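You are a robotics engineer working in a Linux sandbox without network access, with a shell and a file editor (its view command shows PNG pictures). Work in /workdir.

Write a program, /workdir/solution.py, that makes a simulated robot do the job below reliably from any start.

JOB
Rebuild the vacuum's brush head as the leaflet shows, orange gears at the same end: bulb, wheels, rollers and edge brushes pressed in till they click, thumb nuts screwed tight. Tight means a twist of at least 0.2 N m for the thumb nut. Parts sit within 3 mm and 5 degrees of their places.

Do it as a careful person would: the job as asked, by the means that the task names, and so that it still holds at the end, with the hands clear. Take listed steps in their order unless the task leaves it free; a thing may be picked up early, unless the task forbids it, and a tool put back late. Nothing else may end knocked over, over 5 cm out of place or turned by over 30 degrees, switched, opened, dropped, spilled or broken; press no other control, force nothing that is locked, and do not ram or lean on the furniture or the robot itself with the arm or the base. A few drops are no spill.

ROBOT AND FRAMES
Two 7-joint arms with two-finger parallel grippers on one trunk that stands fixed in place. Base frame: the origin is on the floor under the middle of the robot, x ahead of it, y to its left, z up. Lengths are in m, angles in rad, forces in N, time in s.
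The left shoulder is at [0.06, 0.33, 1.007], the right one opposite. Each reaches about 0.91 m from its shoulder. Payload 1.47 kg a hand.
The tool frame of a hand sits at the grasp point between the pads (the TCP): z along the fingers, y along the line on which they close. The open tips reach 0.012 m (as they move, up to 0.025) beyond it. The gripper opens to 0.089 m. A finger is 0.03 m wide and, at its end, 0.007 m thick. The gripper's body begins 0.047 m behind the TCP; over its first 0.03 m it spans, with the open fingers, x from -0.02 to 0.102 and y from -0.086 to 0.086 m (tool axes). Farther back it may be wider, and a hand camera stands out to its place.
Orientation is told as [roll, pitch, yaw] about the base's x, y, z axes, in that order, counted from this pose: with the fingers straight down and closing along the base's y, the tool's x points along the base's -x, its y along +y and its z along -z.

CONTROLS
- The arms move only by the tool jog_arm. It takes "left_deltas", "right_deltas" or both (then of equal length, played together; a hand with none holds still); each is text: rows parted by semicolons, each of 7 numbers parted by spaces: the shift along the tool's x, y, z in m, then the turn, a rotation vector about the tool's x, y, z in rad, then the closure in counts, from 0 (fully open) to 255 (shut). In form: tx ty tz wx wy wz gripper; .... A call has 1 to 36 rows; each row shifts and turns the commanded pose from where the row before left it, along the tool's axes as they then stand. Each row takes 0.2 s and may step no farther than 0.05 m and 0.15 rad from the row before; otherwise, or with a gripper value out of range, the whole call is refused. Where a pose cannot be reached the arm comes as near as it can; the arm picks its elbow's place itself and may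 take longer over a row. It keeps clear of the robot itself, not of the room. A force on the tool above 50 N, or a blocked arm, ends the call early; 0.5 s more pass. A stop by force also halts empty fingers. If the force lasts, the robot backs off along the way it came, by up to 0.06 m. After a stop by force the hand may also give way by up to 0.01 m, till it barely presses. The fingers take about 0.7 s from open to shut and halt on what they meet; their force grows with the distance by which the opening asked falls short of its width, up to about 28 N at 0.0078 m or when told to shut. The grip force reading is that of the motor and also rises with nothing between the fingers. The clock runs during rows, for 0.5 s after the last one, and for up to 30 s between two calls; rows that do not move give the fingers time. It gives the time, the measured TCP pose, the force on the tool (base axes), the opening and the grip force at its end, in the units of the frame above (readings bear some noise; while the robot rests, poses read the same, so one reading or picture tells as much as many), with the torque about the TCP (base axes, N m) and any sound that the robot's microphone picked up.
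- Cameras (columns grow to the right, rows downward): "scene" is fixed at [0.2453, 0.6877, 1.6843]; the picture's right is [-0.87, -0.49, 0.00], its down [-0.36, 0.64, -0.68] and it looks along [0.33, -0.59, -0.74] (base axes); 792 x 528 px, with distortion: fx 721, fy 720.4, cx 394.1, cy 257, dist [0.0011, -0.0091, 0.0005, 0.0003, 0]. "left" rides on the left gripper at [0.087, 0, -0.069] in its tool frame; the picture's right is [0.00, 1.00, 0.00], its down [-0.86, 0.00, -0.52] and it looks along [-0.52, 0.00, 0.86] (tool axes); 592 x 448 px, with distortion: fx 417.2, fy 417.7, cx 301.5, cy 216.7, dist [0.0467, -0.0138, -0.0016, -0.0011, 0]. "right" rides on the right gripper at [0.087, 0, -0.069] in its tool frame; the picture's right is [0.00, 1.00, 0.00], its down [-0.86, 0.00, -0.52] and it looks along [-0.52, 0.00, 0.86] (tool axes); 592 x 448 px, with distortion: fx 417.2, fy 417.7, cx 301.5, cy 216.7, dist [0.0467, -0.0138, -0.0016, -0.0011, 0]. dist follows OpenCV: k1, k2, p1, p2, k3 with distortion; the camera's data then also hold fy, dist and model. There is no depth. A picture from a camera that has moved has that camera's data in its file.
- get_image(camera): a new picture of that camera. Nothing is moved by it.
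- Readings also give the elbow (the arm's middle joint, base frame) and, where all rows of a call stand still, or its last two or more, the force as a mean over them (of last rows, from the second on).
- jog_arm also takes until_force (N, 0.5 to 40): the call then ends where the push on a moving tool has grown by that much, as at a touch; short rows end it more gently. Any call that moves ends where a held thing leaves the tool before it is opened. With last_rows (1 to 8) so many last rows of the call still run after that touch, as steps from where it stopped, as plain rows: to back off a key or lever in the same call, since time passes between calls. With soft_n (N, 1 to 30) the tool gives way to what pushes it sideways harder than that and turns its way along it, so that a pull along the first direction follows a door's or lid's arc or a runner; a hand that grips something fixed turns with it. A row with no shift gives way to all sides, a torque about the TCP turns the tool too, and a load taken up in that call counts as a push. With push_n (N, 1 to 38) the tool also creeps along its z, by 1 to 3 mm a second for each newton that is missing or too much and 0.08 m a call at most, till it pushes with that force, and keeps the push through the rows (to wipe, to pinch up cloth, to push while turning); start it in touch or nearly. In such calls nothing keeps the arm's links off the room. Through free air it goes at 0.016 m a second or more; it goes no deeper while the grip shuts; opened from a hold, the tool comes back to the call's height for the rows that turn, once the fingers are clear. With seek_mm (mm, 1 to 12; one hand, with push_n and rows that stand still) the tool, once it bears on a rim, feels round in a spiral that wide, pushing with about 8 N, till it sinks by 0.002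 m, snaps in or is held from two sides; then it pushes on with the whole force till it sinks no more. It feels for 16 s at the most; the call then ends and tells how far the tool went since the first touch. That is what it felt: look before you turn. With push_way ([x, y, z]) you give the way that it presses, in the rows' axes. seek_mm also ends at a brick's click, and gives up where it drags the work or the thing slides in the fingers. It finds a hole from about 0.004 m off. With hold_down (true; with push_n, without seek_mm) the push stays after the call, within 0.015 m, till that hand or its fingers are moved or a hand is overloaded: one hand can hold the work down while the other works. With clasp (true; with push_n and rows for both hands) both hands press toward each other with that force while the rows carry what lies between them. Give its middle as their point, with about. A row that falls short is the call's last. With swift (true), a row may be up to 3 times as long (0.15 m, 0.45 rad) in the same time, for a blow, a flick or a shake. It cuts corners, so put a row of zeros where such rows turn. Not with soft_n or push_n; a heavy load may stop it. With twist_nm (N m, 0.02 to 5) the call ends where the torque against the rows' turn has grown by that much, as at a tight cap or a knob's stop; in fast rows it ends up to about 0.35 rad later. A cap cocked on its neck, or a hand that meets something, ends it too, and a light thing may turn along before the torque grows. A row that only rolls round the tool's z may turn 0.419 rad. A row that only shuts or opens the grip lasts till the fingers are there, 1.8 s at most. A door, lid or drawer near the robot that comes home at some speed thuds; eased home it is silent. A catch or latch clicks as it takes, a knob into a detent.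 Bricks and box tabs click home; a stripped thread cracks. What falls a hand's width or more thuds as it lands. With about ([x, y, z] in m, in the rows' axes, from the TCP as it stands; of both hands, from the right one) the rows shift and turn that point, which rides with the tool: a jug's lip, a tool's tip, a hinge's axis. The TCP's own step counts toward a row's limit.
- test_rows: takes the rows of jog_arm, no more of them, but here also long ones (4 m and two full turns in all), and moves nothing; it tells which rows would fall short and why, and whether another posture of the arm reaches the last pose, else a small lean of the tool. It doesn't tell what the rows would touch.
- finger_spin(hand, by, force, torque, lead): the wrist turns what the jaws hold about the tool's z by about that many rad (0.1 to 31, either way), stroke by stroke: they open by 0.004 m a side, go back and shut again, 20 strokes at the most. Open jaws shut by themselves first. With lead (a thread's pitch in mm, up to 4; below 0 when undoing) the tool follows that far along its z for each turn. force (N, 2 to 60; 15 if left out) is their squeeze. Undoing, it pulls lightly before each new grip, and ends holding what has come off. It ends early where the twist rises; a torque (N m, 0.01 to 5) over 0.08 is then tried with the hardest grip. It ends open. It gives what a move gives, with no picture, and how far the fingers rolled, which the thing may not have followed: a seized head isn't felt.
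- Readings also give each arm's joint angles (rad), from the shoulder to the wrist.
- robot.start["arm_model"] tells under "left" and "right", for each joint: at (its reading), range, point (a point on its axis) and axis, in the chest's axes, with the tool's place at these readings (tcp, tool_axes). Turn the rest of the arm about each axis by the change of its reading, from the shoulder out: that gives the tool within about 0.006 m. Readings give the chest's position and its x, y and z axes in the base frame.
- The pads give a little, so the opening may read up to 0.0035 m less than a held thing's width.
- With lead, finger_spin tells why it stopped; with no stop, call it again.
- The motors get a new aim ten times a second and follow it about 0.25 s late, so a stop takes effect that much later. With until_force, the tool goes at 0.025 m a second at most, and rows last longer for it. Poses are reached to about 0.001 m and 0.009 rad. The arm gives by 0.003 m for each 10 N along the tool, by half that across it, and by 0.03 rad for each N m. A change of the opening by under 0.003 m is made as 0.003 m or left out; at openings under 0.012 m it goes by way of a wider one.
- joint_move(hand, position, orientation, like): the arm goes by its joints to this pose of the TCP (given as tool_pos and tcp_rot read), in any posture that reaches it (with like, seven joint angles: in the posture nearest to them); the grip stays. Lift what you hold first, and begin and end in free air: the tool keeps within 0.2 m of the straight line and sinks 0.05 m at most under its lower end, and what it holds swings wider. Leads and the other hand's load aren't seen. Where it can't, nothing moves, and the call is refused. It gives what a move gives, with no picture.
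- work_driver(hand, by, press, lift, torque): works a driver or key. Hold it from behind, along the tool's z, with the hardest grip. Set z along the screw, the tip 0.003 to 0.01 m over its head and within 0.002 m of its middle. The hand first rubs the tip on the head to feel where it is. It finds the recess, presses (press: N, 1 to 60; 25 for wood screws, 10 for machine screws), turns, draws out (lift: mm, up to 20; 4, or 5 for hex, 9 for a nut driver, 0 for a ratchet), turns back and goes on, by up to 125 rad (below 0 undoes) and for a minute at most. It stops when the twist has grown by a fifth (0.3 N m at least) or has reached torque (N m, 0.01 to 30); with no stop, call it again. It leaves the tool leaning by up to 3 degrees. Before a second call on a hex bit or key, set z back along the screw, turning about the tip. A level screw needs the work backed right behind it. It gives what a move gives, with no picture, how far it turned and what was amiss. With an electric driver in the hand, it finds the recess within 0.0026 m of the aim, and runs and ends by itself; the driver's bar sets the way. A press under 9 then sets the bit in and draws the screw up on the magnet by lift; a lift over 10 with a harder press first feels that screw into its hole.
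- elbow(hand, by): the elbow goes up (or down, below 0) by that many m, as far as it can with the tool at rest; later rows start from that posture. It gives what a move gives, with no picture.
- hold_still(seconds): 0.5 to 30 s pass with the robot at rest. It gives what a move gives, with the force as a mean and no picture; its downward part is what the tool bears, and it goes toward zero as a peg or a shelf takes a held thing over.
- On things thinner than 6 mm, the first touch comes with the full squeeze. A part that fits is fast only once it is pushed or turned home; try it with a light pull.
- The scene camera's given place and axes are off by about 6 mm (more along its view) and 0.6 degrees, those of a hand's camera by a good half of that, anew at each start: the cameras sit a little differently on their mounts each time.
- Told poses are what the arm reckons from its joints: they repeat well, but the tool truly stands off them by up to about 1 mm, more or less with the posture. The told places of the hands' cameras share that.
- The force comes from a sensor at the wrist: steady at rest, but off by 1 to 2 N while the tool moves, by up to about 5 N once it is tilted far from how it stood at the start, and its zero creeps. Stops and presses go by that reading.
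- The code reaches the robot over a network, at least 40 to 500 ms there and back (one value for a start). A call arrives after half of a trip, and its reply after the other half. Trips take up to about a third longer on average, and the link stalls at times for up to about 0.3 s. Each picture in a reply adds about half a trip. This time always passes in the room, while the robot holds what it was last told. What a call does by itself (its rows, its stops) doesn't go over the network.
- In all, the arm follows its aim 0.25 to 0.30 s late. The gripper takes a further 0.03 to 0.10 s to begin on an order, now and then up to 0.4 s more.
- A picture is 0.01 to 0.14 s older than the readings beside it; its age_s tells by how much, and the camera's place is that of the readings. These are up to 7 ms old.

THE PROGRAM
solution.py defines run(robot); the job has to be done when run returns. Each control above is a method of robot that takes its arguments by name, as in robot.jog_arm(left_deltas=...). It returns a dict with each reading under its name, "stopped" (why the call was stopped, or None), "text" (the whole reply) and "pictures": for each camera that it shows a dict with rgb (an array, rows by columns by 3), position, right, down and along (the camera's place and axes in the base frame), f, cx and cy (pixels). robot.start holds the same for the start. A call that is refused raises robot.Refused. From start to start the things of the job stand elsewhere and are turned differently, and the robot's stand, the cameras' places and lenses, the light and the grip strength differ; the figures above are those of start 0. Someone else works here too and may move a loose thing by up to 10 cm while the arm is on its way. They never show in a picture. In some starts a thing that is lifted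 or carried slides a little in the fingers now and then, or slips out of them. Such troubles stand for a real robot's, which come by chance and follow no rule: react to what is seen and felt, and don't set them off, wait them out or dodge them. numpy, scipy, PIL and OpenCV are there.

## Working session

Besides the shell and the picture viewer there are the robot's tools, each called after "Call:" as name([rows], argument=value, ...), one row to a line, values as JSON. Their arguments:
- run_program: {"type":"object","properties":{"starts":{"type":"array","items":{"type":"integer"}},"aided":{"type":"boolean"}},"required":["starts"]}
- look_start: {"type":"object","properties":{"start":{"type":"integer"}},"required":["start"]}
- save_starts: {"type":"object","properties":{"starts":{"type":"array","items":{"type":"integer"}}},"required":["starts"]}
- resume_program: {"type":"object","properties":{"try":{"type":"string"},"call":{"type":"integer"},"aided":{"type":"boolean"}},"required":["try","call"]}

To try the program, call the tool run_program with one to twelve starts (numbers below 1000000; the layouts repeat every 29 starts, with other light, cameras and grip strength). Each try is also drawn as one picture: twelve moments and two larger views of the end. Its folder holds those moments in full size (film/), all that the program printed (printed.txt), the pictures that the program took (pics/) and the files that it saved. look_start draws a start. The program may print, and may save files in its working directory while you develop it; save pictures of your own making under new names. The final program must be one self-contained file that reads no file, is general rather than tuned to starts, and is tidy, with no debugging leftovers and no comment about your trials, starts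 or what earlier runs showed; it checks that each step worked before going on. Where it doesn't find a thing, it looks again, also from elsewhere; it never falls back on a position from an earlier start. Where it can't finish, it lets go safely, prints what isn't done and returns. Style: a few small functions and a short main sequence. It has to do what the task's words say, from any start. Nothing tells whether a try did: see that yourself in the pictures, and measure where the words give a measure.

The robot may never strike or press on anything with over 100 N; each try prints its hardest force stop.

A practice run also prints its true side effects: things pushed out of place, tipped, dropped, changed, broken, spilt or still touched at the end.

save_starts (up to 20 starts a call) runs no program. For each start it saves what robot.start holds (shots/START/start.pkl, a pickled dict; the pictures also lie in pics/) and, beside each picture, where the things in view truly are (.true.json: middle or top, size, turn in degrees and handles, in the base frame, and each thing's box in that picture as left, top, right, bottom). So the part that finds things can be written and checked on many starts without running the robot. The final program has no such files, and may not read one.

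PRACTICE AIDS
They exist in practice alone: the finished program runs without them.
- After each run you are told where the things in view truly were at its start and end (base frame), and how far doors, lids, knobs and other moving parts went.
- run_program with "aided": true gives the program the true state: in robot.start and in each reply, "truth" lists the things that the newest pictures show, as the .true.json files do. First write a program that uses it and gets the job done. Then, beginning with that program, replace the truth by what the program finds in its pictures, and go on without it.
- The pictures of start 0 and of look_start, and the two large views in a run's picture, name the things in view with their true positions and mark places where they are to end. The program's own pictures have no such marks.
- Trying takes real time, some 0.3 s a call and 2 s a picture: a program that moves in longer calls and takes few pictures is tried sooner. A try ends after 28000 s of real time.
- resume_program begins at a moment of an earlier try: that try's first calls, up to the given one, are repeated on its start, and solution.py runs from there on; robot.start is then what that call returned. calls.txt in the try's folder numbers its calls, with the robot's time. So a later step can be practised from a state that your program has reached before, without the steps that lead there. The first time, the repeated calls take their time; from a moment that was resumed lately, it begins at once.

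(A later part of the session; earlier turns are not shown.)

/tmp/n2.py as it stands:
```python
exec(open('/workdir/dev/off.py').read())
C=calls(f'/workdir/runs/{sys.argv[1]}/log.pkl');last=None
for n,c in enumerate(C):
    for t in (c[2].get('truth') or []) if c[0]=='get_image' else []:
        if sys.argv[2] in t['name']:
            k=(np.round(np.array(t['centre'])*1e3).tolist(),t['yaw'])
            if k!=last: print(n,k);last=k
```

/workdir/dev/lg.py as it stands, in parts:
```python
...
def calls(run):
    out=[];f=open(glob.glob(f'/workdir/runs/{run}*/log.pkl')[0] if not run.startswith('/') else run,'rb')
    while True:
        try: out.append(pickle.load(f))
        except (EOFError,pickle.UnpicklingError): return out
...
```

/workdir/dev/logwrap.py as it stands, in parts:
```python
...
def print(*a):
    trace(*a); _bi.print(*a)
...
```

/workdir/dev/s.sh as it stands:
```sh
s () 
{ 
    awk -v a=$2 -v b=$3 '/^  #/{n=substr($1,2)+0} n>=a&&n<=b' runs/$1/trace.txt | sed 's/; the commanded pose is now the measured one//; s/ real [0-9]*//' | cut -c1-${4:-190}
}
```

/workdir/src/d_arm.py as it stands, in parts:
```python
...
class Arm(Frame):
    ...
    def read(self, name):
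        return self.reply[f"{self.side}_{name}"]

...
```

```bash
cd /workdir; cat dev/off.py; for r in 013_start0 013_start2; do python3 /tmp/n2.py $r "shell" | tail -12; done;  python3 /tmp/n2.py 021_start203 shell | tail
```

```text
# offline helpers: exec this
import sys,glob,time,json
sys.path.insert(0,'/workdir/dev')
from lg import *
for _f in sorted(glob.glob('/workdir/src/*.py')): exec(compile(open(_f).read(),_f,'exec'))
np.set_printoptions(precision=2,suppress=True,linewidth=200)
def tool_of(r,h): return shift(*r[h+'_tool_pos'])@turn(*Rotation.from_euler('xyz',r[h+'_tcp_rot']).as_rotvec())@DOWN
def view_at(C,n,mounts=None):
    h=C[n][1]['camera'];r=[c[2] for c in C[:n] if h+'_tool_pos' in c[2]][-1];p=unpack(C[n][2])['pictures'][h]
    v=View(p,mounts[h] if mounts else Frame(local=MOUNT),tool_of(r,h),r[h+'_gripper_width']);v.rgb=p['rgb'];v.truth=C[n][2].get('truth');return v
def overlay(v,shown,scene=None,sc=1.5,label=''):
    im=nice(v.rgb,sc,label)
    for _,t,pts,n in traces([v],shown,scene or shown):
        for u in (v.pixels(carry(t.pose,pts))+0.5)*sc-0.5: cv2.circle(im,(int(u[0]*16),int(u[1]*16)),8,(255,0,255),-1,cv2.LINE_AA,4)
    return im
def show(P): s=steps(P);return np.r_[s[:3]*1e3,np.degrees(s[3:])]
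import pickle
def bench_at(run,n):
    st=pickle.load(open(f'/workdir/runs/{run}/state{n}.pkl','rb'))
    class R: start=st['start']
    b=Bench(R());F=[b.table, b.shell, *b.trays, *b.parts, *b.arms, *[a.mount for a in b.arms]]
    seats=[p.seat for p in b.parts]
    for f,(base,local,loose) in zip(F,st['frames']):
        f.base,f.local=None if base is None else F[base],local
        if loose is not None: f.loose=loose
    b.known=[F[i] for i in st['known']];b.__dict__.update(st['extra']);return b
def states(run): return sorted(int(f.split('state')[-1][:-4]) for f in glob.glob(f'/workdir/runs/{run}/state*.pkl'))
_RUNS={}
def snap_at(run,n,b=None):
    """bench as believed after picture n, and that view"""
    if run not in _RUNS: _RUNS[run]=calls(f'/workdir/runs/{run}/log.pkl'),dict(calls(f'/workdir/runs/{run}/snaps.pkl'))
    C,S=_RUNS[run];st=S[n];off=0
    if 'arm_model' in C[0][2] and C[0][2]['t']==0: start=C[0][2]
    else: start=pickle.load(open('/workdir/runs/017_start3/state33.pkl','rb'))['start'];off=min(S)-[c[0] for c in C].index('get_image')
    class R: pass
    R.start=start
    b=b or Bench(R());F=[b.table, b.shell, *b.trays, *b.parts, *b.arms, *[a.mount for a in b.arms]]
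    for f,(base,local,loose) in zip(F,st['frames']):
        f.base,f.local=None if base is None else F[base],local
        if loose is not None: f.loose=loose
    b.known=[F[i] for i in st['known']];b.__dict__.update(st['extra'])
    return b,view_at(C,n-off,{a.side:a.mount for a in b.arms})
4 ([698.0, -45.0, 780.0], -89.0)
65 ([577.0, 61.0, 780.0], -90.0)
120 ([570.0, 65.0, 780.0], -91.0)
143 ([572.0, 65.0, 780.0], -91.0)
168 ([574.0, 68.0, 780.0], -90.0)
214 ([574.0, 70.0, 780.0], -90.0)
288 ([571.0, 71.0, 780.0], -91.0)
314 ([567.0, 71.0, 780.0], -90.0)
324 ([566.0, -70.0, 780.0], -90.0)
372 ([565.0, -70.0, 780.0], -90.0)
4 ([684.0, 10.0, 780.0], 19.0)
66 ([579.0, 61.0, 780.0], -90.0)
89 ([580.0, 61.0, 780.0], -90.0)
121 ([574.0, 64.0, 780.0], -90.0)
145 ([575.0, 63.0, 780.0], -90.0)
169 ([576.0, 63.0, 780.0], -89.0)
192 ([575.0, 62.0, 780.0], -89.0)
216 ([575.0, 63.0, 780.0], -89.0)
289 ([576.0, 62.0, 780.0], -89.0)
324 ([568.0, -70.0, 780.0], -90.0)
350 ([567.0, -71.0, 780.0], -90.0)
4 ([698.0, -45.0, 780.0], -89.0)
64 ([566.0, -70.0, 780.0], -90.0)
99 ([576.0, -54.0, 780.0], -108.0)
151 ([576.0, -54.0, 780.0], -109.0)
```

```bash
cd /workdir; source dev/s.sh; s 013_start0 353 385 200 | grep -v "^right_\|^left_\|^chest\|^strokes\|^fingers\|^t:" ; echo; s 013_start2 360 368 200| grep -v "^right_\|^left_\|^chest\|^strokes\|^fingers\|^t:"; echo; s 013_start1 370 380 200| grep -v "^right_\|^left_\|^chest\|^strokes\|^fingers\|^t:"; echo;  s 013_start4 376 384 200| grep -v "^right_\|^left_\|^chest\|^strokes\|^fingers\|^t:"
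```

```text
  #353 t615 jog_a R  [563.3, -357.0, 31.4] [-0.3, 0.3, 170.2] F [-0.4, -0.2, -0.6] T [0.01, -0.08, -0.01] w42.2 f0   
  #354 t616 jog_a R  [563.3, -356.9, 31.2] [-0.3, 0.3, 170.2] F [-0.3, -0.1, -0.6] T [0.0, -0.07, -0.01] w26.1 f27   
  #355 t618 jog_a R  [562.9, -357.0, 57.0] [-0.2, 0.3, 170.2] F [-0.4, -0.2, -0.8] T [0.01, -0.08, -0.01] w26.1 f28   
  #356 t622 jog_a R  [638.7, -119.1, 148.2] [0.0, -0.1, -49.2] F [-0.2, 0.0, -0.8] T [-0.02, -0.05, -0.01] w26.1 f28   
  #357 pic right 
    in_hand thumb nut 0.59 local [0.1, -0.1, 20.8, -0.1, 0.1, -100.0] true thumb nut [0.4, 0.1, -0.4] yaw 117.0 tilt 0
    match shell span 0.012 -> 0.57 [566.1, -70.1, 0.1, 0.1, -0.0, -89.5]
  #358 t625 jog_a R  [639.2, -119.8, 94.3] [0.1, -0.2, -49.4] F [-0.2, 0.2, -0.1] T [-0.05, -0.05, -0.01] w26.1 f28   
  #359 pic right 
    in_hand thumb nut 0.58 local [0.2, -0.1, 20.8, 0.5, -0.3, -100.0] true thumb nut [-0.1, -0.2, -0.5] yaw 117.0 tilt 0
    match shell span 0.012 -> 0.63 [565.9, -70.2, 0.2, -0.1, 0.1, -89.5]
  #360 t627 jog_a R  [638.8, -119.6, 89.1] [-0.1, 0.6, -49.4] F [-0.5, -0.2, -0.6] T [0.02, -0.09, -0.01] w26.1 f28   
  #361 t628 jog_a R  [638.5, -119.9, 88.7] [-0.1, 0.6, -49.4] F [-0.3, 0.1, -0.7] T [-0.04, -0.07, -0.01] w26.1 f28   
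  #362 t628 jog_a R  [640.3, -120.3, 90.0] [-0.2, 0.6, -49.4] F [-0.3, 0.1, -0.6] T [-0.03, -0.07, -0.01] w26.1 f28   
  #363 t629 jog_a R  [639.7, -118.9, 91.0] [0.4, 0.5, -49.4] F [-0.3, -0.1, -0.8] T [0.0, -0.06, -0.01] w26.1 f28   
  #364 t630 jog_a R  [639.3, -120.6, 89.0] [-0.1, 0.6, -49.4] F [-0.4, 0.1, -1.0] T [-0.03, -0.09, -0.01] w26.1 f28   
  #365 t632 jog_a R {'until_force': 5} [639.9, -119.7, 84.7] [-0.1, 0.6, -49.4] F [-0.3, 0.0, -0.8] T [-0.03, -0.07, -0.01] w26.1 f28  row 5 (right hand): FORCE; the commanded pose now lies on the row
    lower_into thumb nut HIGH 10.9
--- state 365 nut on stud
  #366 t696 finge R {'by': 31, 'force': 25, 'torque': 0.3, 'lead': 1.0} [639.1, -119.7, 82.5] [-0.2, -0.3, 20.0] F [-0.3, 0.0, -1.1] T [-0.02, -0.07, -0.01] w38.9 f0 q3 -0.48  [('fingers rolled', 20.7
: [[1.0, 0.0, 0.0], [0.0, 1.0, 0.0], [0.0, 0.0, 1.0]]
  #367 t758 finge R {'by': 31, 'force': 25, 'torque': 0.3, 'lead': 1.0} [639.4, -119.9, 80.4] [0.1, -0.2, 19.6] F [-0.4, -0.1, -1.0] T [-0.01, -0.08, -0.01] w38.3 f0 q3 -0.46  [('fingers rolled', 15.7
: [[1.0, 0.0, 0.0], [0.0, 1.0, 0.0], [0.0, 0.0, 1.0]]
  #368 t802 finge R {'by': 31, 'force': 25, 'torque': 0.3, 'lead': 1.0} [638.7, -120.2, 79.8] [0.2, -0.1, 136.1] F [0.0, -0.3, -0.8] T [0.02, -0.03, 0.0] w39.3 f0  the twist at the wrist rose to the t
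: [[1.0, 0.0, 0.0], [0.0, 1.0, 0.0], [0.0, 0.0, 1.0]]
stopped: the twist at the wrist rose to the torque asked for
  #369 t803 jog_a R  [638.7, -120.2, 79.8] [0.2, -0.1, 136.1] F [0.1, -0.3, -0.9] T [0.03, -0.01, -0.01] w41.9 f0   
  #370 t805 jog_a R  [638.8, -120.2, 103.9] [0.2, -0.1, 136.1] F [-0.1, -0.3, -1.3] T [0.03, -0.04, 0.0] w41.9 f0   
  #371 t810 jog_a R  [638.8, -120.2, 150.3] [0.1, -0.2, -49.5] F [-0.3, -0.4, -1.0] T [0.04, -0.06, -0.01] w60.1 f0 q3 0.46  
  #372 pic right 
    match shell span 0.012 -> 0.58 [565.2, -70.1, -0.0, 0.1, -0.0, -89.7]
    check thumb nut 0.60 local [50.5, 73.3, 53.1, -0.2, -0.2, 140.0] true thumb nut [-0.7, 0.3, 1.9] yaw -153.0 tilt 0
--- state 372 done

  #360 t664 jog_a R  [641.4, -121.5, 96.9] [0.1, 0.1, -48.3] F [0.2, 0.0, 0.6] T [0.0, 0.03, -0.01] w25.2 f28   
  #361 pic right 
    in_hand thumb nut 0.65 local [0.1, -0.1, 21.2, 0.2, -0.1, -100.0] true thumb nut [-0.2, -0.6, -0.7] yaw 163.0 tilt 0
    match shell span 0.012 -> 0.54 [567.7, -72.2, 0.7, 0.1, -0.0, -89.4]
  #362 t666 jog_a R  [640.9, -122.1, 91.6] [0.1, 0.1, -49.3] F [-0.2, 0.0, 0.2] T [-0.01, -0.02, -0.03] w25.2 f28   
  #363 t667 jog_a R  [640.9, -122.1, 91.9] [0.1, 0.1, -49.3] F [-0.3, 0.0, 0.2] T [-0.01, -0.03, -0.03] w25.2 f28   
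  #364 t668 jog_a R  [641.4, -121.7, 90.9] [0.1, 0.1, -49.3] F [0.1, -0.1, 0.5] T [0.0, 0.02, -0.03] w25.2 f28   
  #365 t670 jog_a R {'until_force': 5} [641.0, -121.4, 85.8] [0.0, 0.2, -49.3] F [-0.5, 0.0, 0.1] T [-0.01, 0.0, -0.02] w25.2 f28  row 5 (right hand): FORCE; the commanded pose now lies on the row's l
    lower_into thumb nut HIGH 10.9
--- state 365 nut on stud
  #366 t735 finge R {'by': 31, 'force': 25, 'torque': 0.3, 'lead': 1.0} [641.2, -120.8, 82.6] [0.0, -0.9, 20.1] F [-0.5, 0.1, 0.2] T [-0.02, -0.06, -0.04] w38.0 f0 q3 -0.48  [('fingers rolled', 20.769
: [[1.0, 0.0, 0.0], [0.0, 1.0, 0.0], [0.0, 0.0, 1.0]]
  #367 t797 finge R {'by': 31, 'force': 25, 'torque': 0.3, 'lead': 1.0} [640.4, -121.1, 80.5] [-0.8, -0.9, 19.8] F [-0.6, -0.3, 0.2] T [0.04, -0.07, -0.02] w38.0 f0 q3 -0.47  [('fingers rolled', 15.70
: [[1.0, 0.0, 0.0], [0.0, 1.0, 0.0], [0.0, 0.0, 1.0]]
  #368 t841 finge R {'by': 31, 'force': 25, 'torque': 0.3, 'lead': 1.0} [640.2, -120.5, 79.5] [0.4, 1.4, -170.0] F [-0.7, -0.2, 0.4] T [0.03, -0.08, -0.03] w38.0 f0  the twist at the wrist rose to the
: [[1.0, 0.0, 0.0], [0.0, 1.0, 0.0], [0.0, 0.0, 1.0]]
stopped: the twist at the wrist rose to the torque asked for

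  #370 pic right 
    in_hand thumb nut 0.65 local [0.3, -0.0, 20.2, 0.3, -0.9, -40.0] true rear wheel [-7.2, -55.2, -85.9] yaw -89.0 tilt 12
    match shell span 0.012 -> 0.29 [564.0, -81.8, -0.3, 0.0, -0.0, -89.4]
    match shell span 0.130 -> 0.27 [563.7, -81.8, 0.2, -0.0, 0.0, -89.7]
  #371 t794 jog_a R  [638.3, -127.5, 93.7] [0.4, 0.7, -47.5] F [-0.2, -0.4, 0.1] T [0.06, -0.03, 0.0] w24.8 f28 q3 0.56  [('stops so far', '3, the hardest at 52 N')]
  #372 pic right 
    in_hand thumb nut 0.59 local [0.4, -0.0, 20.0, 0.4, -1.2, -40.0] true rear wheel [-7.9, -55.1, -30.7] yaw -89.0 tilt 12
    match shell span 0.012 -> 0.27 [563.7, -71.4, 0.6, 0.0, -0.1, -88.6]
    match shell span 0.130 -> 0.08 [689.8, -130.0, 0.4, -0.0, 0.0, -1.6]
  #373 t808 jog_a R  [638.0, -127.4, 89.4] [0.1, 1.2, -47.5] F [-0.3, -0.5, 0.0] T [0.08, -0.04, 0.01] w24.8 f28 q3 0.56  [('stops so far', '3, the hardest at 52 N')]
  #374 t810 jog_a R  [637.8, -127.4, 89.4] [0.1, 1.2, -47.5] F [-0.3, -0.5, -0.1] T [0.07, -0.05, 0.01] w24.8 f28 q3 0.56  [('stops so far', '3, the hardest at 52 N')]
  #375 t811 jog_a R  [639.8, -128.2, 88.4] [0.1, 1.2, -48.0] F [-0.5, -0.7, -0.1] T [0.11, -0.07, 0.01] w24.8 f28 q3 0.56  [('stops so far', '3, the hardest at 52 N')]
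  #376 t812 jog_a R  [638.5, -127.9, 88.3] [0.1, 1.2, -47.5] F [-0.5, -0.4, 0.2] T [0.06, -0.07, 0.0] w24.8 f28 q3 0.56  [('stops so far', '3, the hardest at 52 N')]
  #377 t813 jog_a R  [640.3, -127.4, 88.3] [-0.5, 1.5, -48.0] F [-0.4, -0.4, -0.2] T [0.07, -0.05, 0.0] w24.8 f28 q3 0.56  [('stops so far', '3, the hardest at 52 N')]
  #378 t815 jog_a R {'until_force': 5} [640.1, -127.4, 86.7] [-0.4, 1.5, -48.0] F [-0.6, -0.6, 0.4] T [0.06, -0.07, 0.01] w24.8 f28 q3 0.56 row 4 (right hand): FORCE; the commanded pose now lies on th
    lower_into thumb nut HIGH 14.3
--- state 378 nut on stud
  #379 t847 finge R {'by': 31, 'force': 25, 'torque': 0.3, 'lead': 1.0} [639.5, -128.2, 87.0] [-1.1, -0.9, -157.8] F [-0.6, -0.5, 0.2] T [0.06, -0.06, 0.0] w0.0 f23  the grip shut on nothing [('stops 
: [[1.0, 0.0, 0.0], [0.0, 1.0, 0.0], [0.0, 0.0, 1.0]]
stops so far: 3, the hardest at 52 N
stopped: the grip shut on nothing
  #380 t849 jog_a R  [639.3, -128.6, 87.0] [-1.1, -0.9, -157.8] F [-0.5, -0.3, 0.3] T [0.03, -0.07, 0.0] w41.8 f0   [('stops so far', '3, the hardest at 52 N')]

  #376 t697 jog_a R  [687.5, -130.1, 93.8] [-0.2, 0.2, -49.6] F [0.0, -0.9, -0.8] T [0.14, 0.0, 0.0] w25.7 f28   [('stops so far', 1)]
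  #377 pic right 
    in_hand thumb nut 0.59 local [0.4, 0.1, 20.7, 0.2, -1.0, -100.0] true thumb nut [-0.3, -0.3, -0.1] yaw 52.0 tilt 0
    match shell span 0.012 -> 0.30 [614.6, -75.5, -0.1, 0.0, 0.0, -89.4]
    match shell span 0.130 -> 0.30 [614.6, -75.7, -0.0, 0.0, 0.0, -89.3]
  #378 t712 jog_a R  [687.2, -129.8, 89.8] [-0.4, 0.7, -49.1] F [0.1, -1.2, -0.9] T [0.19, 0.02, 0.0] w25.7 f28   [('stops so far', 1)]
  #379 t713 jog_a R  [687.2, -129.9, 89.8] [-0.4, 0.7, -49.1] F [-0.1, -1.1, -0.9] T [0.17, -0.01, 0.0] w25.7 f28   [('stops so far', 1)]
  #380 t714 jog_a R  [688.1, -130.7, 89.6] [-0.4, 0.7, -49.6] F [0.0, -1.1, -1.1] T [0.17, 0.01, -0.01] w25.7 f28   [('stops so far', 1)]
  #381 t715 jog_a R  [688.0, -130.5, 90.7] [-0.4, 0.7, -49.6] F [-0.1, -1.1, -1.1] T [0.16, 0.0, 0.0] w25.7 f28   [('stops so far', 1)]
  #382 t717 jog_a R {'until_force': 5} [688.8, -130.5, 86.6] [-0.4, 0.7, -49.6] F [-0.1, -1.1, -0.8] T [0.15, 0.01, 0.0] w25.7 f28  row 6 (right hand): FORCE; the commanded pose now lies on the row's 
    lower_into thumb nut HIGH 12.3
--- state 382 nut on stud
  #383 t739 finge R {'by': 31, 'force': 25, 'torque': 0.3, 'lead': 1.0} [688.8, -130.5, 86.7] [-0.2, -0.7, -159.9] F [0.0, -1.1, -1.0] T [0.17, 0.0, 0.0] w0.0 f23  the grip shut on nothing [('stops so
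: [[1.0, 0.0, 0.0], [0.0, 1.0, 0.0], [0.0, 0.0, 1.0]]
stops so far: 1
stopped: the grip shut on nothing
  #384 t740 jog_a R  [688.8, -130.5, 86.7] [-0.2, -0.7, -159.9] F [0.0, -1.2, -1.0] T [0.19, 0.01, -0.01] w42.1 f0   [('stops so far', 1)]
```

```bash
cd /workdir; for r in 013_start0 013_start2 021_start203; do echo == $r; python3 - $r <<'E'
exec(open('/workdir/dev/off.py').read())
C=calls(f'/workdir/runs/{sys.argv[1]}/log.pkl');last={}
for n,c in enumerate(C):
    for t in (c[2].get('truth') or []) if c[0]=='get_image' else []:
        if 'nut' in t['name'] or 'plate' in t['name']:
            k=(np.round(np.array(t['centre'])*1e3,1).tolist(),t['yaw'],t['tilt'])
            if k!=last.get(t['name']) and t['centre'][1]>-0.25: print(n,t['name'],k);last[t['name']]=k
E
done 2>&1 | cut -c1-150 | head -60
```

```text
== 013_start0
335 sole plate ([565.0, -72.0, 878.0], -90.0, 0)
337 sole plate ([566.0, -70.0, 824.0], -90.0, 0)
345 sole plate ([566.0, -70.0, 803.0], -90.0, 0)
357 thumb nut ([639.0, -119.0, 877.0], 117.0, 0)
359 thumb nut ([639.0, -120.0, 823.0], 117.0, 0)
372 sole plate ([565.0, -70.0, 803.0], -90.0, 0)
372 thumb nut ([638.0, -120.0, 805.0], -153.0, 0)
== 013_start2
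338 sole plate ([567.0, -71.0, 875.0], -90.0, 0)
340 sole plate ([568.0, -73.0, 822.0], -89.0, 1)
350 sole plate ([568.0, -72.0, 803.0], -90.0, 0)
359 thumb nut ([641.0, -121.0, 879.0], 162.0, 0)
361 thumb nut ([641.0, -122.0, 825.0], 163.0, 0)
372 thumb nut ([640.0, -121.0, 805.0], -135.0, 0)
== 021_start203
72 sole plate ([566.0, -72.0, 878.0], -90.0, 0)
74 sole plate ([565.0, -71.0, 824.0], -90.0, 0)
80 sole plate ([565.0, -71.0, 803.0], -90.0, 0)
88 thumb nut ([638.0, -120.0, 880.0], 105.0, 0)
90 thumb nut ([638.0, -120.0, 823.0], 105.0, 0)
99 sole plate ([575.0, -54.0, 803.0], -108.0, 0)
99 thumb nut ([630.0, -124.0, 805.0], 87.0, 0)
151 sole plate ([576.0, -54.0, 803.0], -109.0, 0)
151 thumb nut ([629.0, -125.0, 805.0], 86.0, 0)
```

```bash
cd /workdir; grep -h -B1 "^    inspect" runs/018_*/trace.txt runs/021_*/trace.txt | grep -v "^--" | grep -v inspect | awk '{$1="";print}' | sort | cut -c1-80 | awk '{k=$1" "$2; a[k]=a[k]" | "$0} END{for(k in a) print a[k]}' | sed 's/ True//g; s/seat //g' | cut -c1-400 | sort | head -40
```

```text
 |  bearing block 0.51 0.5 |  bearing block span 0.012 -> 0.58 [-0.1, 0.1, -0.0, -0.0, -0.1, -0.1, 'SEAT'] |  bearing block span 0.012 -> 0.59 [0.2, -0.2, 0.0, -0.0, -0.0, -0.1, 'SEAT'] |  bearing block span 0.012 -> 0.59 [0.3, 0.2, 0.0, 0.1, 0.1, 179.7, 'SEAT'] |  bearing block span 0.012 -> 0.61 [-0.2, 0.1, -0.0, 0.1, 0.1, 180.0, 'SEAT'] |  bearing block span 0.012 -> 0.61 [-0.3, -0.2, -0.0, 0.1
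 |  brush roll span 0.012 -> 0.62 [-2.7, 0.9, -0.2, -0.0, 0.0, 0.0, 'SEAT'] |  brush roll span 0.012 -> 0.63 [1.1, 0.7, -0.1, -0.0, 0.1, -0.0, 'SEAT'] |  brush roll span 0.012 -> 0.64 [0.3, 0.8, -0.1, 0.0, 0.1, 0.1, 'SEAT'] |  brush roll span 0.012 -> 0.68 [-2.9, 0.1, -0.0, -0.0, -0.0, -0.4, 'SEAT']
 |  bulb span 0.012 -> 0.72 [-0.2, -0.7, 0.0, 0.0, 0.0, -40.0, 'SEAT'] |  bulb span 0.012 -> 0.72 [0.0, -0.0, 0.0, 0.0, 0.0, -40.0, 'SEAT'] |  bulb span 0.012 -> 0.72 [0.0, -0.2, 0.0, 0.0, 0.0, -20.0, 'SEAT'] |  bulb span 0.012 -> 0.73 [-0.0, -0.6, 0.0, 0.0, 0.0, -38.3, 'SEAT'] |  bulb span 0.012 -> 0.75 [-0.1, -0.9, 0.0, 0.0, 0.0, -40.0, 'SEAT'] |  bulb span 0.012 -> 0.75 [0.0, -0.1, 0.0, 0.0, 0.
 |  circuit board 0.36 2.1
 |  edge brush span 0.012 -> 0.40 [-0.6, -0.1, 0.0, 0.0, -0.0, -179.2, 'SEAT'] |  edge brush span 0.012 -> 0.40 [0.1, 0.1, 0.0, 0.0, 0.0, -0.1, 'SEAT'] |  edge brush span 0.012 -> 0.48 [0.7, 0.1, -0.0, -0.0, 0.0, -178.9, 'SEAT'] |  edge brush span 0.012 -> 0.49 [-0.3, -0.1, 0.0, 0.0, -0.0, -179.4, 'SEAT'] |  edge brush span 0.012 -> 0.51 [-1.8, -0.2, -0.0, -0.0, 0.0, 179.6, 'SEAT'] |  edge brush s
 |  front roller span 0.012 -> 0.49 [-0.0, 0.2, 0.0, -0.0, -0.0, -0.1, 'SEAT'] |  front roller span 0.012 -> 0.52 [0.6, 0.0, 0.0, -0.0, 0.0, 0.1, 'SEAT'] |  front roller span 0.012 -> 0.53 [0.2, 0.3, 0.0, 0.0, -0.0, 0.2, 'SEAT'] |  front roller span 0.012 -> 0.55 [-0.1, 0.1, 0.0, 0.0, -0.0, 0.1, 'SEAT'] |  front roller span 0.012 -> 0.56 [-0.4, -0.1, 0.0, -0.0, -0.0, -0.0, 'SEAT'] |  front roller 
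 |  idler gear 0.56 0.8 |  idler gear span 0.012 -> 0.40 [0.3, -0.2, 0.0, -0.0, -0.0, -178.8, 'SEAT'] |  idler gear span 0.012 -> 0.41 [0.2, -0.2, 0.0, -0.0, -0.0, -180.0, 'SEAT'] |  idler gear span 0.012 -> 0.43 [0.6, -0.2, 0.0, 0.0, 0.0, 179.9, 'SEAT'] |  idler gear span 0.012 -> 0.47 [0.1, -0.1, 0.0, -0.0, 0.0, 179.7, 'SEAT']
 |  lens 0.69 0.4
 |  lens span 0.012 -> 0.52 [0.2, 0.3, -0.1, 0.0, -0.5, -180.0, 'SEAT'] |  lens span 0.012 -> 0.56 [0.0, 0.3, -0.0, 0.0, 0.7, 179.5, 'SEAT'] |  lens span 0.012 -> 0.60 [0.3, 0.8, -0.0, 0.0, -0.5, -179.8, 'SEAT'] |  lens span 0.012 -> 0.63 [0.9, 0.0, 0.0, 0.0, 0.2, 180.0, 'SEAT']
 |  motor span 0.012 -> 0.40 [0.2, 0.4, 0.0, 0.0, -0.1, 0.5, 'SEAT'] |  motor span 0.012 -> 0.41 [0.1, 0.5, -0.0, -0.0, -0.2, 0.3, 'SEAT'] |  motor span 0.012 -> 0.42 [0.1, 0.0, -0.1, -0.0, -0.0, -0.4, 'SEAT'] |  motor span 0.012 -> 0.42 [0.3, 0.9, 0.0, 0.0, -0.1, 0.4, 'SEAT']
 |  rear wheel 0.46 0.2 |  rear wheel span 0.012 -> 0.44 [-0.1, 0.2, 0.0, -0.2, -0.0, 179.7, 'SEAT'] |  rear wheel span 0.012 -> 0.45 [-0.0, -0.1, 0.0, 0.1, 0.0, -179.6, 'SEAT'] |  rear wheel span 0.012 -> 0.47 [0.3, 0.3, 0.1, -0.2, -0.0, 179.7, 'SEAT'] |  rear wheel span 0.012 -> 0.47 [0.8, -0.3, 0.0, 0.2, 0.0, -179.7, 'SEAT'] |  rear wheel span 0.012 -> 0.50 [0.1, -0.0, 0.0, -0.1, 0.0, 179.9, 'S
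 |  sole plate 0.60 0.2 |  sole plate span 0.012 -> 0.60 [-1.8, 0.1, 0.5, 0.8, -0.5, -0.0, 'SEAT'] |  sole plate span 0.012 -> 0.64 [-0.0, 0.0, -0.1, 0.0, -0.1, -0.0, 'SEAT'] |  sole plate span 0.012 -> 0.67 [0.1, 0.0, -0.0, 0.0, -0.1, -0.0, 'SEAT']
 |  squeegee 0.66 0.9
 |  squeegee span 0.012 -> 0.44 [0.0, 2.2, 0.0, 0.1, -0.3, -177.7, 'SEAT'] |  squeegee span 0.012 -> 0.67 [0.1, -0.0, 0.0, 0.1, -0.0, -179.9, 'SEAT'] |  squeegee span 0.012 -> 0.69 [0.2, -0.1, 0.0, 0.0, -0.0, 179.8, 'SEAT']
```

```bash
cd /workdir; source dev/s.sh; grep -n "confirm circuit\|inspect\|lower\|rub \|next_move\|Mishap\|hunt" runs/021_start201/trace.txt | cut -c1-200; ls runs/018_start102 runs/017_start3
```

```text
134:    next_move === circuit board left (1, 6, -5, (0, 0, 0)) grasp [0.0, 0.0, 20.0, 0.0, 0.0, 0.0] open [0.022 0.022] 
138:    confirm circuit board True 0.66 seat 180.4
149:Mishap: the circuit board slipped out of the fingers.
172:    hunt circuit board on drive tray [-19.5, 34.4, 7.0, 21.8, 116.8, 115.4] true [0.4, -0.2, 0.4] yaw -112.0 tilt 90
176:    next_move === NO PLAN
181:Mishap: no hand can grip the circuit board where it lies.
199:    hunt circuit board on drive tray [6.2, 21.6, 7.5, -22.6, -123.1, 109.7] true [-1.1, -0.8, -0.1] yaw -112.0 tilt 90
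203:    next_move === circuit board left (2, 37.4, -1.5, (-29, 0, 0)) grasp [-29.0, -22.4, 0.0, 90.0, 0.0, 0.0] open [0.053 0.053] SPARE [613.5, 0.0, 200.0, -0.0, -0.0, -135.0]
207:    confirm circuit board True 0.49 seat 246.5
214:Mishap: the fingers did not get hold of the circuit board.
231:    hunt circuit board on drive tray [8.4, 29.2, 7.3, -93.0, 15.8, -14.8] true [-0.8, -0.8, 1.0] yaw -111.0 tilt 90
235:    next_move === NO PLAN
240:Mishap: no hand can grip the circuit board where it lies.
258:    hunt circuit board on drive tray [-14.0, 32.2, 7.1, -90.8, 13.5, -13.8] true [0.7, -1.1, 1.2] yaw -109.0 tilt 90
262:    next_move === circuit board left (0, 60, -1.5, (0, 0, -8)) grasp [-0.0, -19.1, -4.6, 61.9, -61.9, 73.7] open [0.068 0.076] SPARE [613.5, 0.0, 200.0, 0.0, 0.0, -90.0]
267:    confirm circuit board True 0.63 seat 266.4
300:    lower circuit board HIGH -0.1
306:    confirm circuit board False 0.08 seat 0.0
310:    confirm circuit board True 0.36 seat 2.1
311:    inspect circuit board true [-0.2, -3.7, 4.5] yaw -90.0 tilt 13
316:    next_move === idler gear left (1, 30, -3, (0, 0, 0)) grasp [0.0, 0.0, 21.3, 0.0, 0.0, 180.0] open [0.046 0.046] 
333:Mishap: the idler gear slipped out of the fingers.
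349:    hunt idler gear on shell [13.7, -14.5, 19.4, -4.9, -8.4, 134.0] true [-0.4, -0.5, -1.6] yaw 45.0 tilt 8
353:    next_move === idler gear left (1, 30, -3, (0, 0, 0)) grasp [0.0, 0.0, 21.3, 0.0, 0.0, 180.0] open [0.046 0.046] 
374:    lower idler gear HIGH 1.1
381:    inspect idler gear true [0.0, -1.4, 2.2] yaw 90.0 tilt 11
runs/017_start3:
calls.txt
film
film.png
log.pkl
pics
printed.txt
snaps.pkl
solution.py
state102.pkl
state140.pkl
state184.pkl
state225.pkl
state264.pkl
state33.pkl
state86.pkl
trace.txt

runs/018_start102:
calls.txt
film
film.png
log.pkl
pics
printed.txt
snaps.pkl
solution.py
state102.pkl
state118.pkl
state134.pkl
state150.pkl
state166.pkl
state185.pkl
state205.pkl
state230.pkl
state253.pkl
state281.pkl
state306.pkl
state322.pkl
state33.pkl
state341.pkl
state365.pkl
state396.pkl
state74.pkl
trace.txt
```

```bash
cd /workdir; grep -h -B3 "^    inspect brush roll" runs/018_*/trace.txt runs/017_*/trace.txt | grep -v "^  #" | cut -c1-160; grep -h "^    inspect" runs/018_*/trace.txt runs/021_*/trace.txt | sort | cut -c13-100
```

```text
    match shell span 0.012 -> 0.66 [575.4, 61.3, -0.4, 0.0, 0.2, -90.2]
    match brush roll span 0.012 -> 0.62 [-2.7, 0.9, -0.2, -0.0, 0.0, 0.0, 'SEAT']
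    inspect brush roll true [1.5, 1.7, 0.4] yaw -90.0 tilt 11
--
    match shell span 0.012 -> 0.66 [576.5, 59.6, -0.7, 0.2, 0.1, -89.4]
    match brush roll span 0.012 -> 0.63 [1.1, 0.7, -0.1, -0.0, 0.1, -0.0, 'SEAT']
    inspect brush roll true [0.6, -0.1, 0.7] yaw -90.0 tilt 11
--
    match shell span 0.012 -> 0.65 [576.6, 61.3, 0.4, -0.0, -0.1, -90.2]
    match brush roll span 0.012 -> 0.64 [0.3, 0.8, -0.1, 0.0, 0.1, 0.1, 'SEAT']
    inspect brush roll true [0.4, 1.6, -0.4] yaw -90.0 tilt 11
--
    match shell span 0.012 -> 0.59 [570.2, 58.1, -0.7, 0.1, -0.1, -92.9]
    match brush roll span 0.012 -> 0.68 [-2.9, 0.1, -0.0, -0.0, -0.0, -0.4, 'SEAT']
    inspect brush roll true [-0.1, 0.2, 0.7] yaw -93.0 tilt 11
bearing block true [-0.1, 0.1, -0.3] yaw 90.0 tilt 0
bearing block true [-0.3, -0.1, 0.2] yaw -91.0 tilt 0
bearing block true [-0.3, -0.4, 1.3] yaw 88.0 tilt 0
bearing block true [-0.8, -0.4, 0.8] yaw -90.0 tilt 0
bearing block true [-1.0, -0.2, 0.6] yaw -91.0 tilt 0
bearing block true [0.2, -0.2, 0.1] yaw -90.0 tilt 0
bearing block true [0.2, 0.8, -0.2] yaw 90.0 tilt 0
bearing block true [0.3, -0.4, -0.1] yaw 90.0 tilt 0
bearing block true [0.8, 0.6, -0.3] yaw -90.0 tilt 0
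brush roll true [-0.1, 0.2, 0.7] yaw -93.0 tilt 11
brush roll true [0.4, 1.6, -0.4] yaw -90.0 tilt 11
brush roll true [0.6, -0.1, 0.7] yaw -90.0 tilt 11
brush roll true [1.5, 1.7, 0.4] yaw -90.0 tilt 11
bulb true [-0.3, -0.2, -0.1] yaw -130.0 tilt 0
bulb true [-0.6, 0.4, 0.7] yaw -132.0 tilt 0
bulb true [-1.5, 0.2, 0.4] yaw -110.0 tilt 0
bulb true [-1.5, 0.6, 1.8] yaw -132.0 tilt 0
bulb true [0.1, -0.3, 0.1] yaw -110.0 tilt 0
bulb true [0.5, 1.2, 0.9] yaw -130.0 tilt 0
bulb true [1.4, 0.3, 0.0] yaw -130.0 tilt 0
bulb true [1.5, 0.7, 0.9] yaw -130.0 tilt 0
circuit board true [-0.2, -3.7, 4.5] yaw -90.0 tilt 13
edge brush true [-0.2, -0.1, 2.1] yaw 92.0 tilt 0
edge brush true [-0.4, -0.1, 2.6] yaw 91.0 tilt 0
edge brush true [-0.4, 1.3, 0.7] yaw 87.0 tilt 0
edge brush true [-0.8, 0.4, 1.0] yaw 88.0 tilt 0
edge brush true [-4.9, -124.9, -19.5] yaw -94.0 tilt 11
edge brush true [-7.0, -127.2, -20.1] yaw -94.0 tilt 11
edge brush true [0.7, 0.7, 2.9] yaw 92.0 tilt 0
edge brush true [0.7, 1.8, 2.0] yaw 91.0 tilt 0
edge brush true [3.0, -127.1, -17.4] yaw -90.0 tilt 11
edge brush true [4.7, -124.5, -17.2] yaw -90.0 tilt 11
edge brush true [57.3, 70.8, -29.2] yaw -88.0 tilt 11
edge brush true [58.4, 69.1, -29.5] yaw -89.0 tilt 11
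front roller true [0.2, -1.0, -0.6] yaw -89.0 tilt 11
front roller true [0.3, -0.1, 2.2] yaw -89.0 tilt 11
front roller true [0.3, 0.7, 2.5] yaw -88.0 tilt 11
front roller true [0.6, 0.7, 2.1] yaw -89.0 tilt 11
front roller true [101.2, -130.1, -40.0] yaw -89.0 tilt 11
front roller true [103.0, -135.6, -41.9] yaw -89.0 tilt 11
front roller true [96.6, -132.6, -40.8] yaw -89.0 tilt 11
front roller true [98.8, -131.6, -40.2] yaw -90.0 tilt 11
front roller true [99.4, -131.8, -40.0] yaw -90.0 tilt 11
idler gear true [0.0, -1.4, 2.2] yaw 90.0 tilt 11
idler gear true [0.1, 0.7, 1.6] yaw 89.0 tilt 11
idler gear true [0.7, 0.0, 0.7] yaw 90.0 tilt 11
idler gear true [0.8, 0.2, 0.9] yaw 89.0 tilt 11
idler gear true [1.2, 0.6, 0.2] yaw 90.0 tilt 11
lens true [-0.2, -0.3, -0.4] yaw 90.0 tilt 0
lens true [0.0, 1.2, 1.1] yaw 88.0 tilt 0
lens true [0.2, -0.9, -0.7] yaw -89.0 tilt 0
lens true [0.9, 0.1, 0.3] yaw 90.0 tilt 0
lens true [1.4, 0.4, 0.4] yaw 90.0 tilt 0
motor true [0.5, -10.2, 0.3] yaw -90.0 tilt 11
motor true [0.8, -10.3, 0.6] yaw -90.0 tilt 11
motor true [0.8, -9.5, -0.3] yaw -90.0 tilt 11
motor true [1.0, -11.2, 0.0] yaw -92.0 tilt 11
rear wheel true [-0.0, 0.7, 2.5] yaw -93.0 tilt 19
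rear wheel true [-0.1, 1.1, 1.7] yaw -90.0 tilt 15
rear wheel true [-0.3, 0.6, 2.2] yaw -93.0 tilt 11
rear wheel true [-0.5, -0.3, 1.4] yaw 89.0 tilt 11
rear wheel true [-0.5, -0.6, 2.3] yaw 90.0 tilt 11
rear wheel true [-0.6, -1.2, 0.6] yaw 90.0 tilt 34
rear wheel true [-0.8, -0.6, 1.4] yaw 90.0 tilt 11
rear wheel true [-0.8, -1.2, 1.1] yaw 90.0 tilt 11
rear wheel true [0.3, 1.1, 0.9] yaw 87.0 tilt 11
rear wheel true [0.6, 0.7, 1.3] yaw -90.0 tilt 11
rear wheel true [0.8, 0.1, 1.3] yaw 87.0 tilt 10
rear wheel true [0.8, 0.2, 1.7] yaw -90.0 tilt 13
rear wheel true [1.2, 0.9, 1.9] yaw -90.0 tilt 11
sole plate true [-0.4, -0.6, 8.5] yaw -90.0 tilt 0
sole plate true [0.1, 0.5, 8.2] yaw -91.0 tilt 0
sole plate true [0.3, 0.2, 9.2] yaw -89.0 tilt 0
sole plate true [0.4, 1.4, 9.7] yaw -89.0 tilt 0
squeegee true [-0.7, -1.7, 5.3] yaw 87.0 tilt 5
squeegee true [-1.5, 0.1, 1.1] yaw -109.0 tilt 180
squeegee true [0.1, -0.2, 1.6] yaw 91.0 tilt 0
squeegee true [0.9, -0.4, 2.5] yaw 92.0 tilt 0
```

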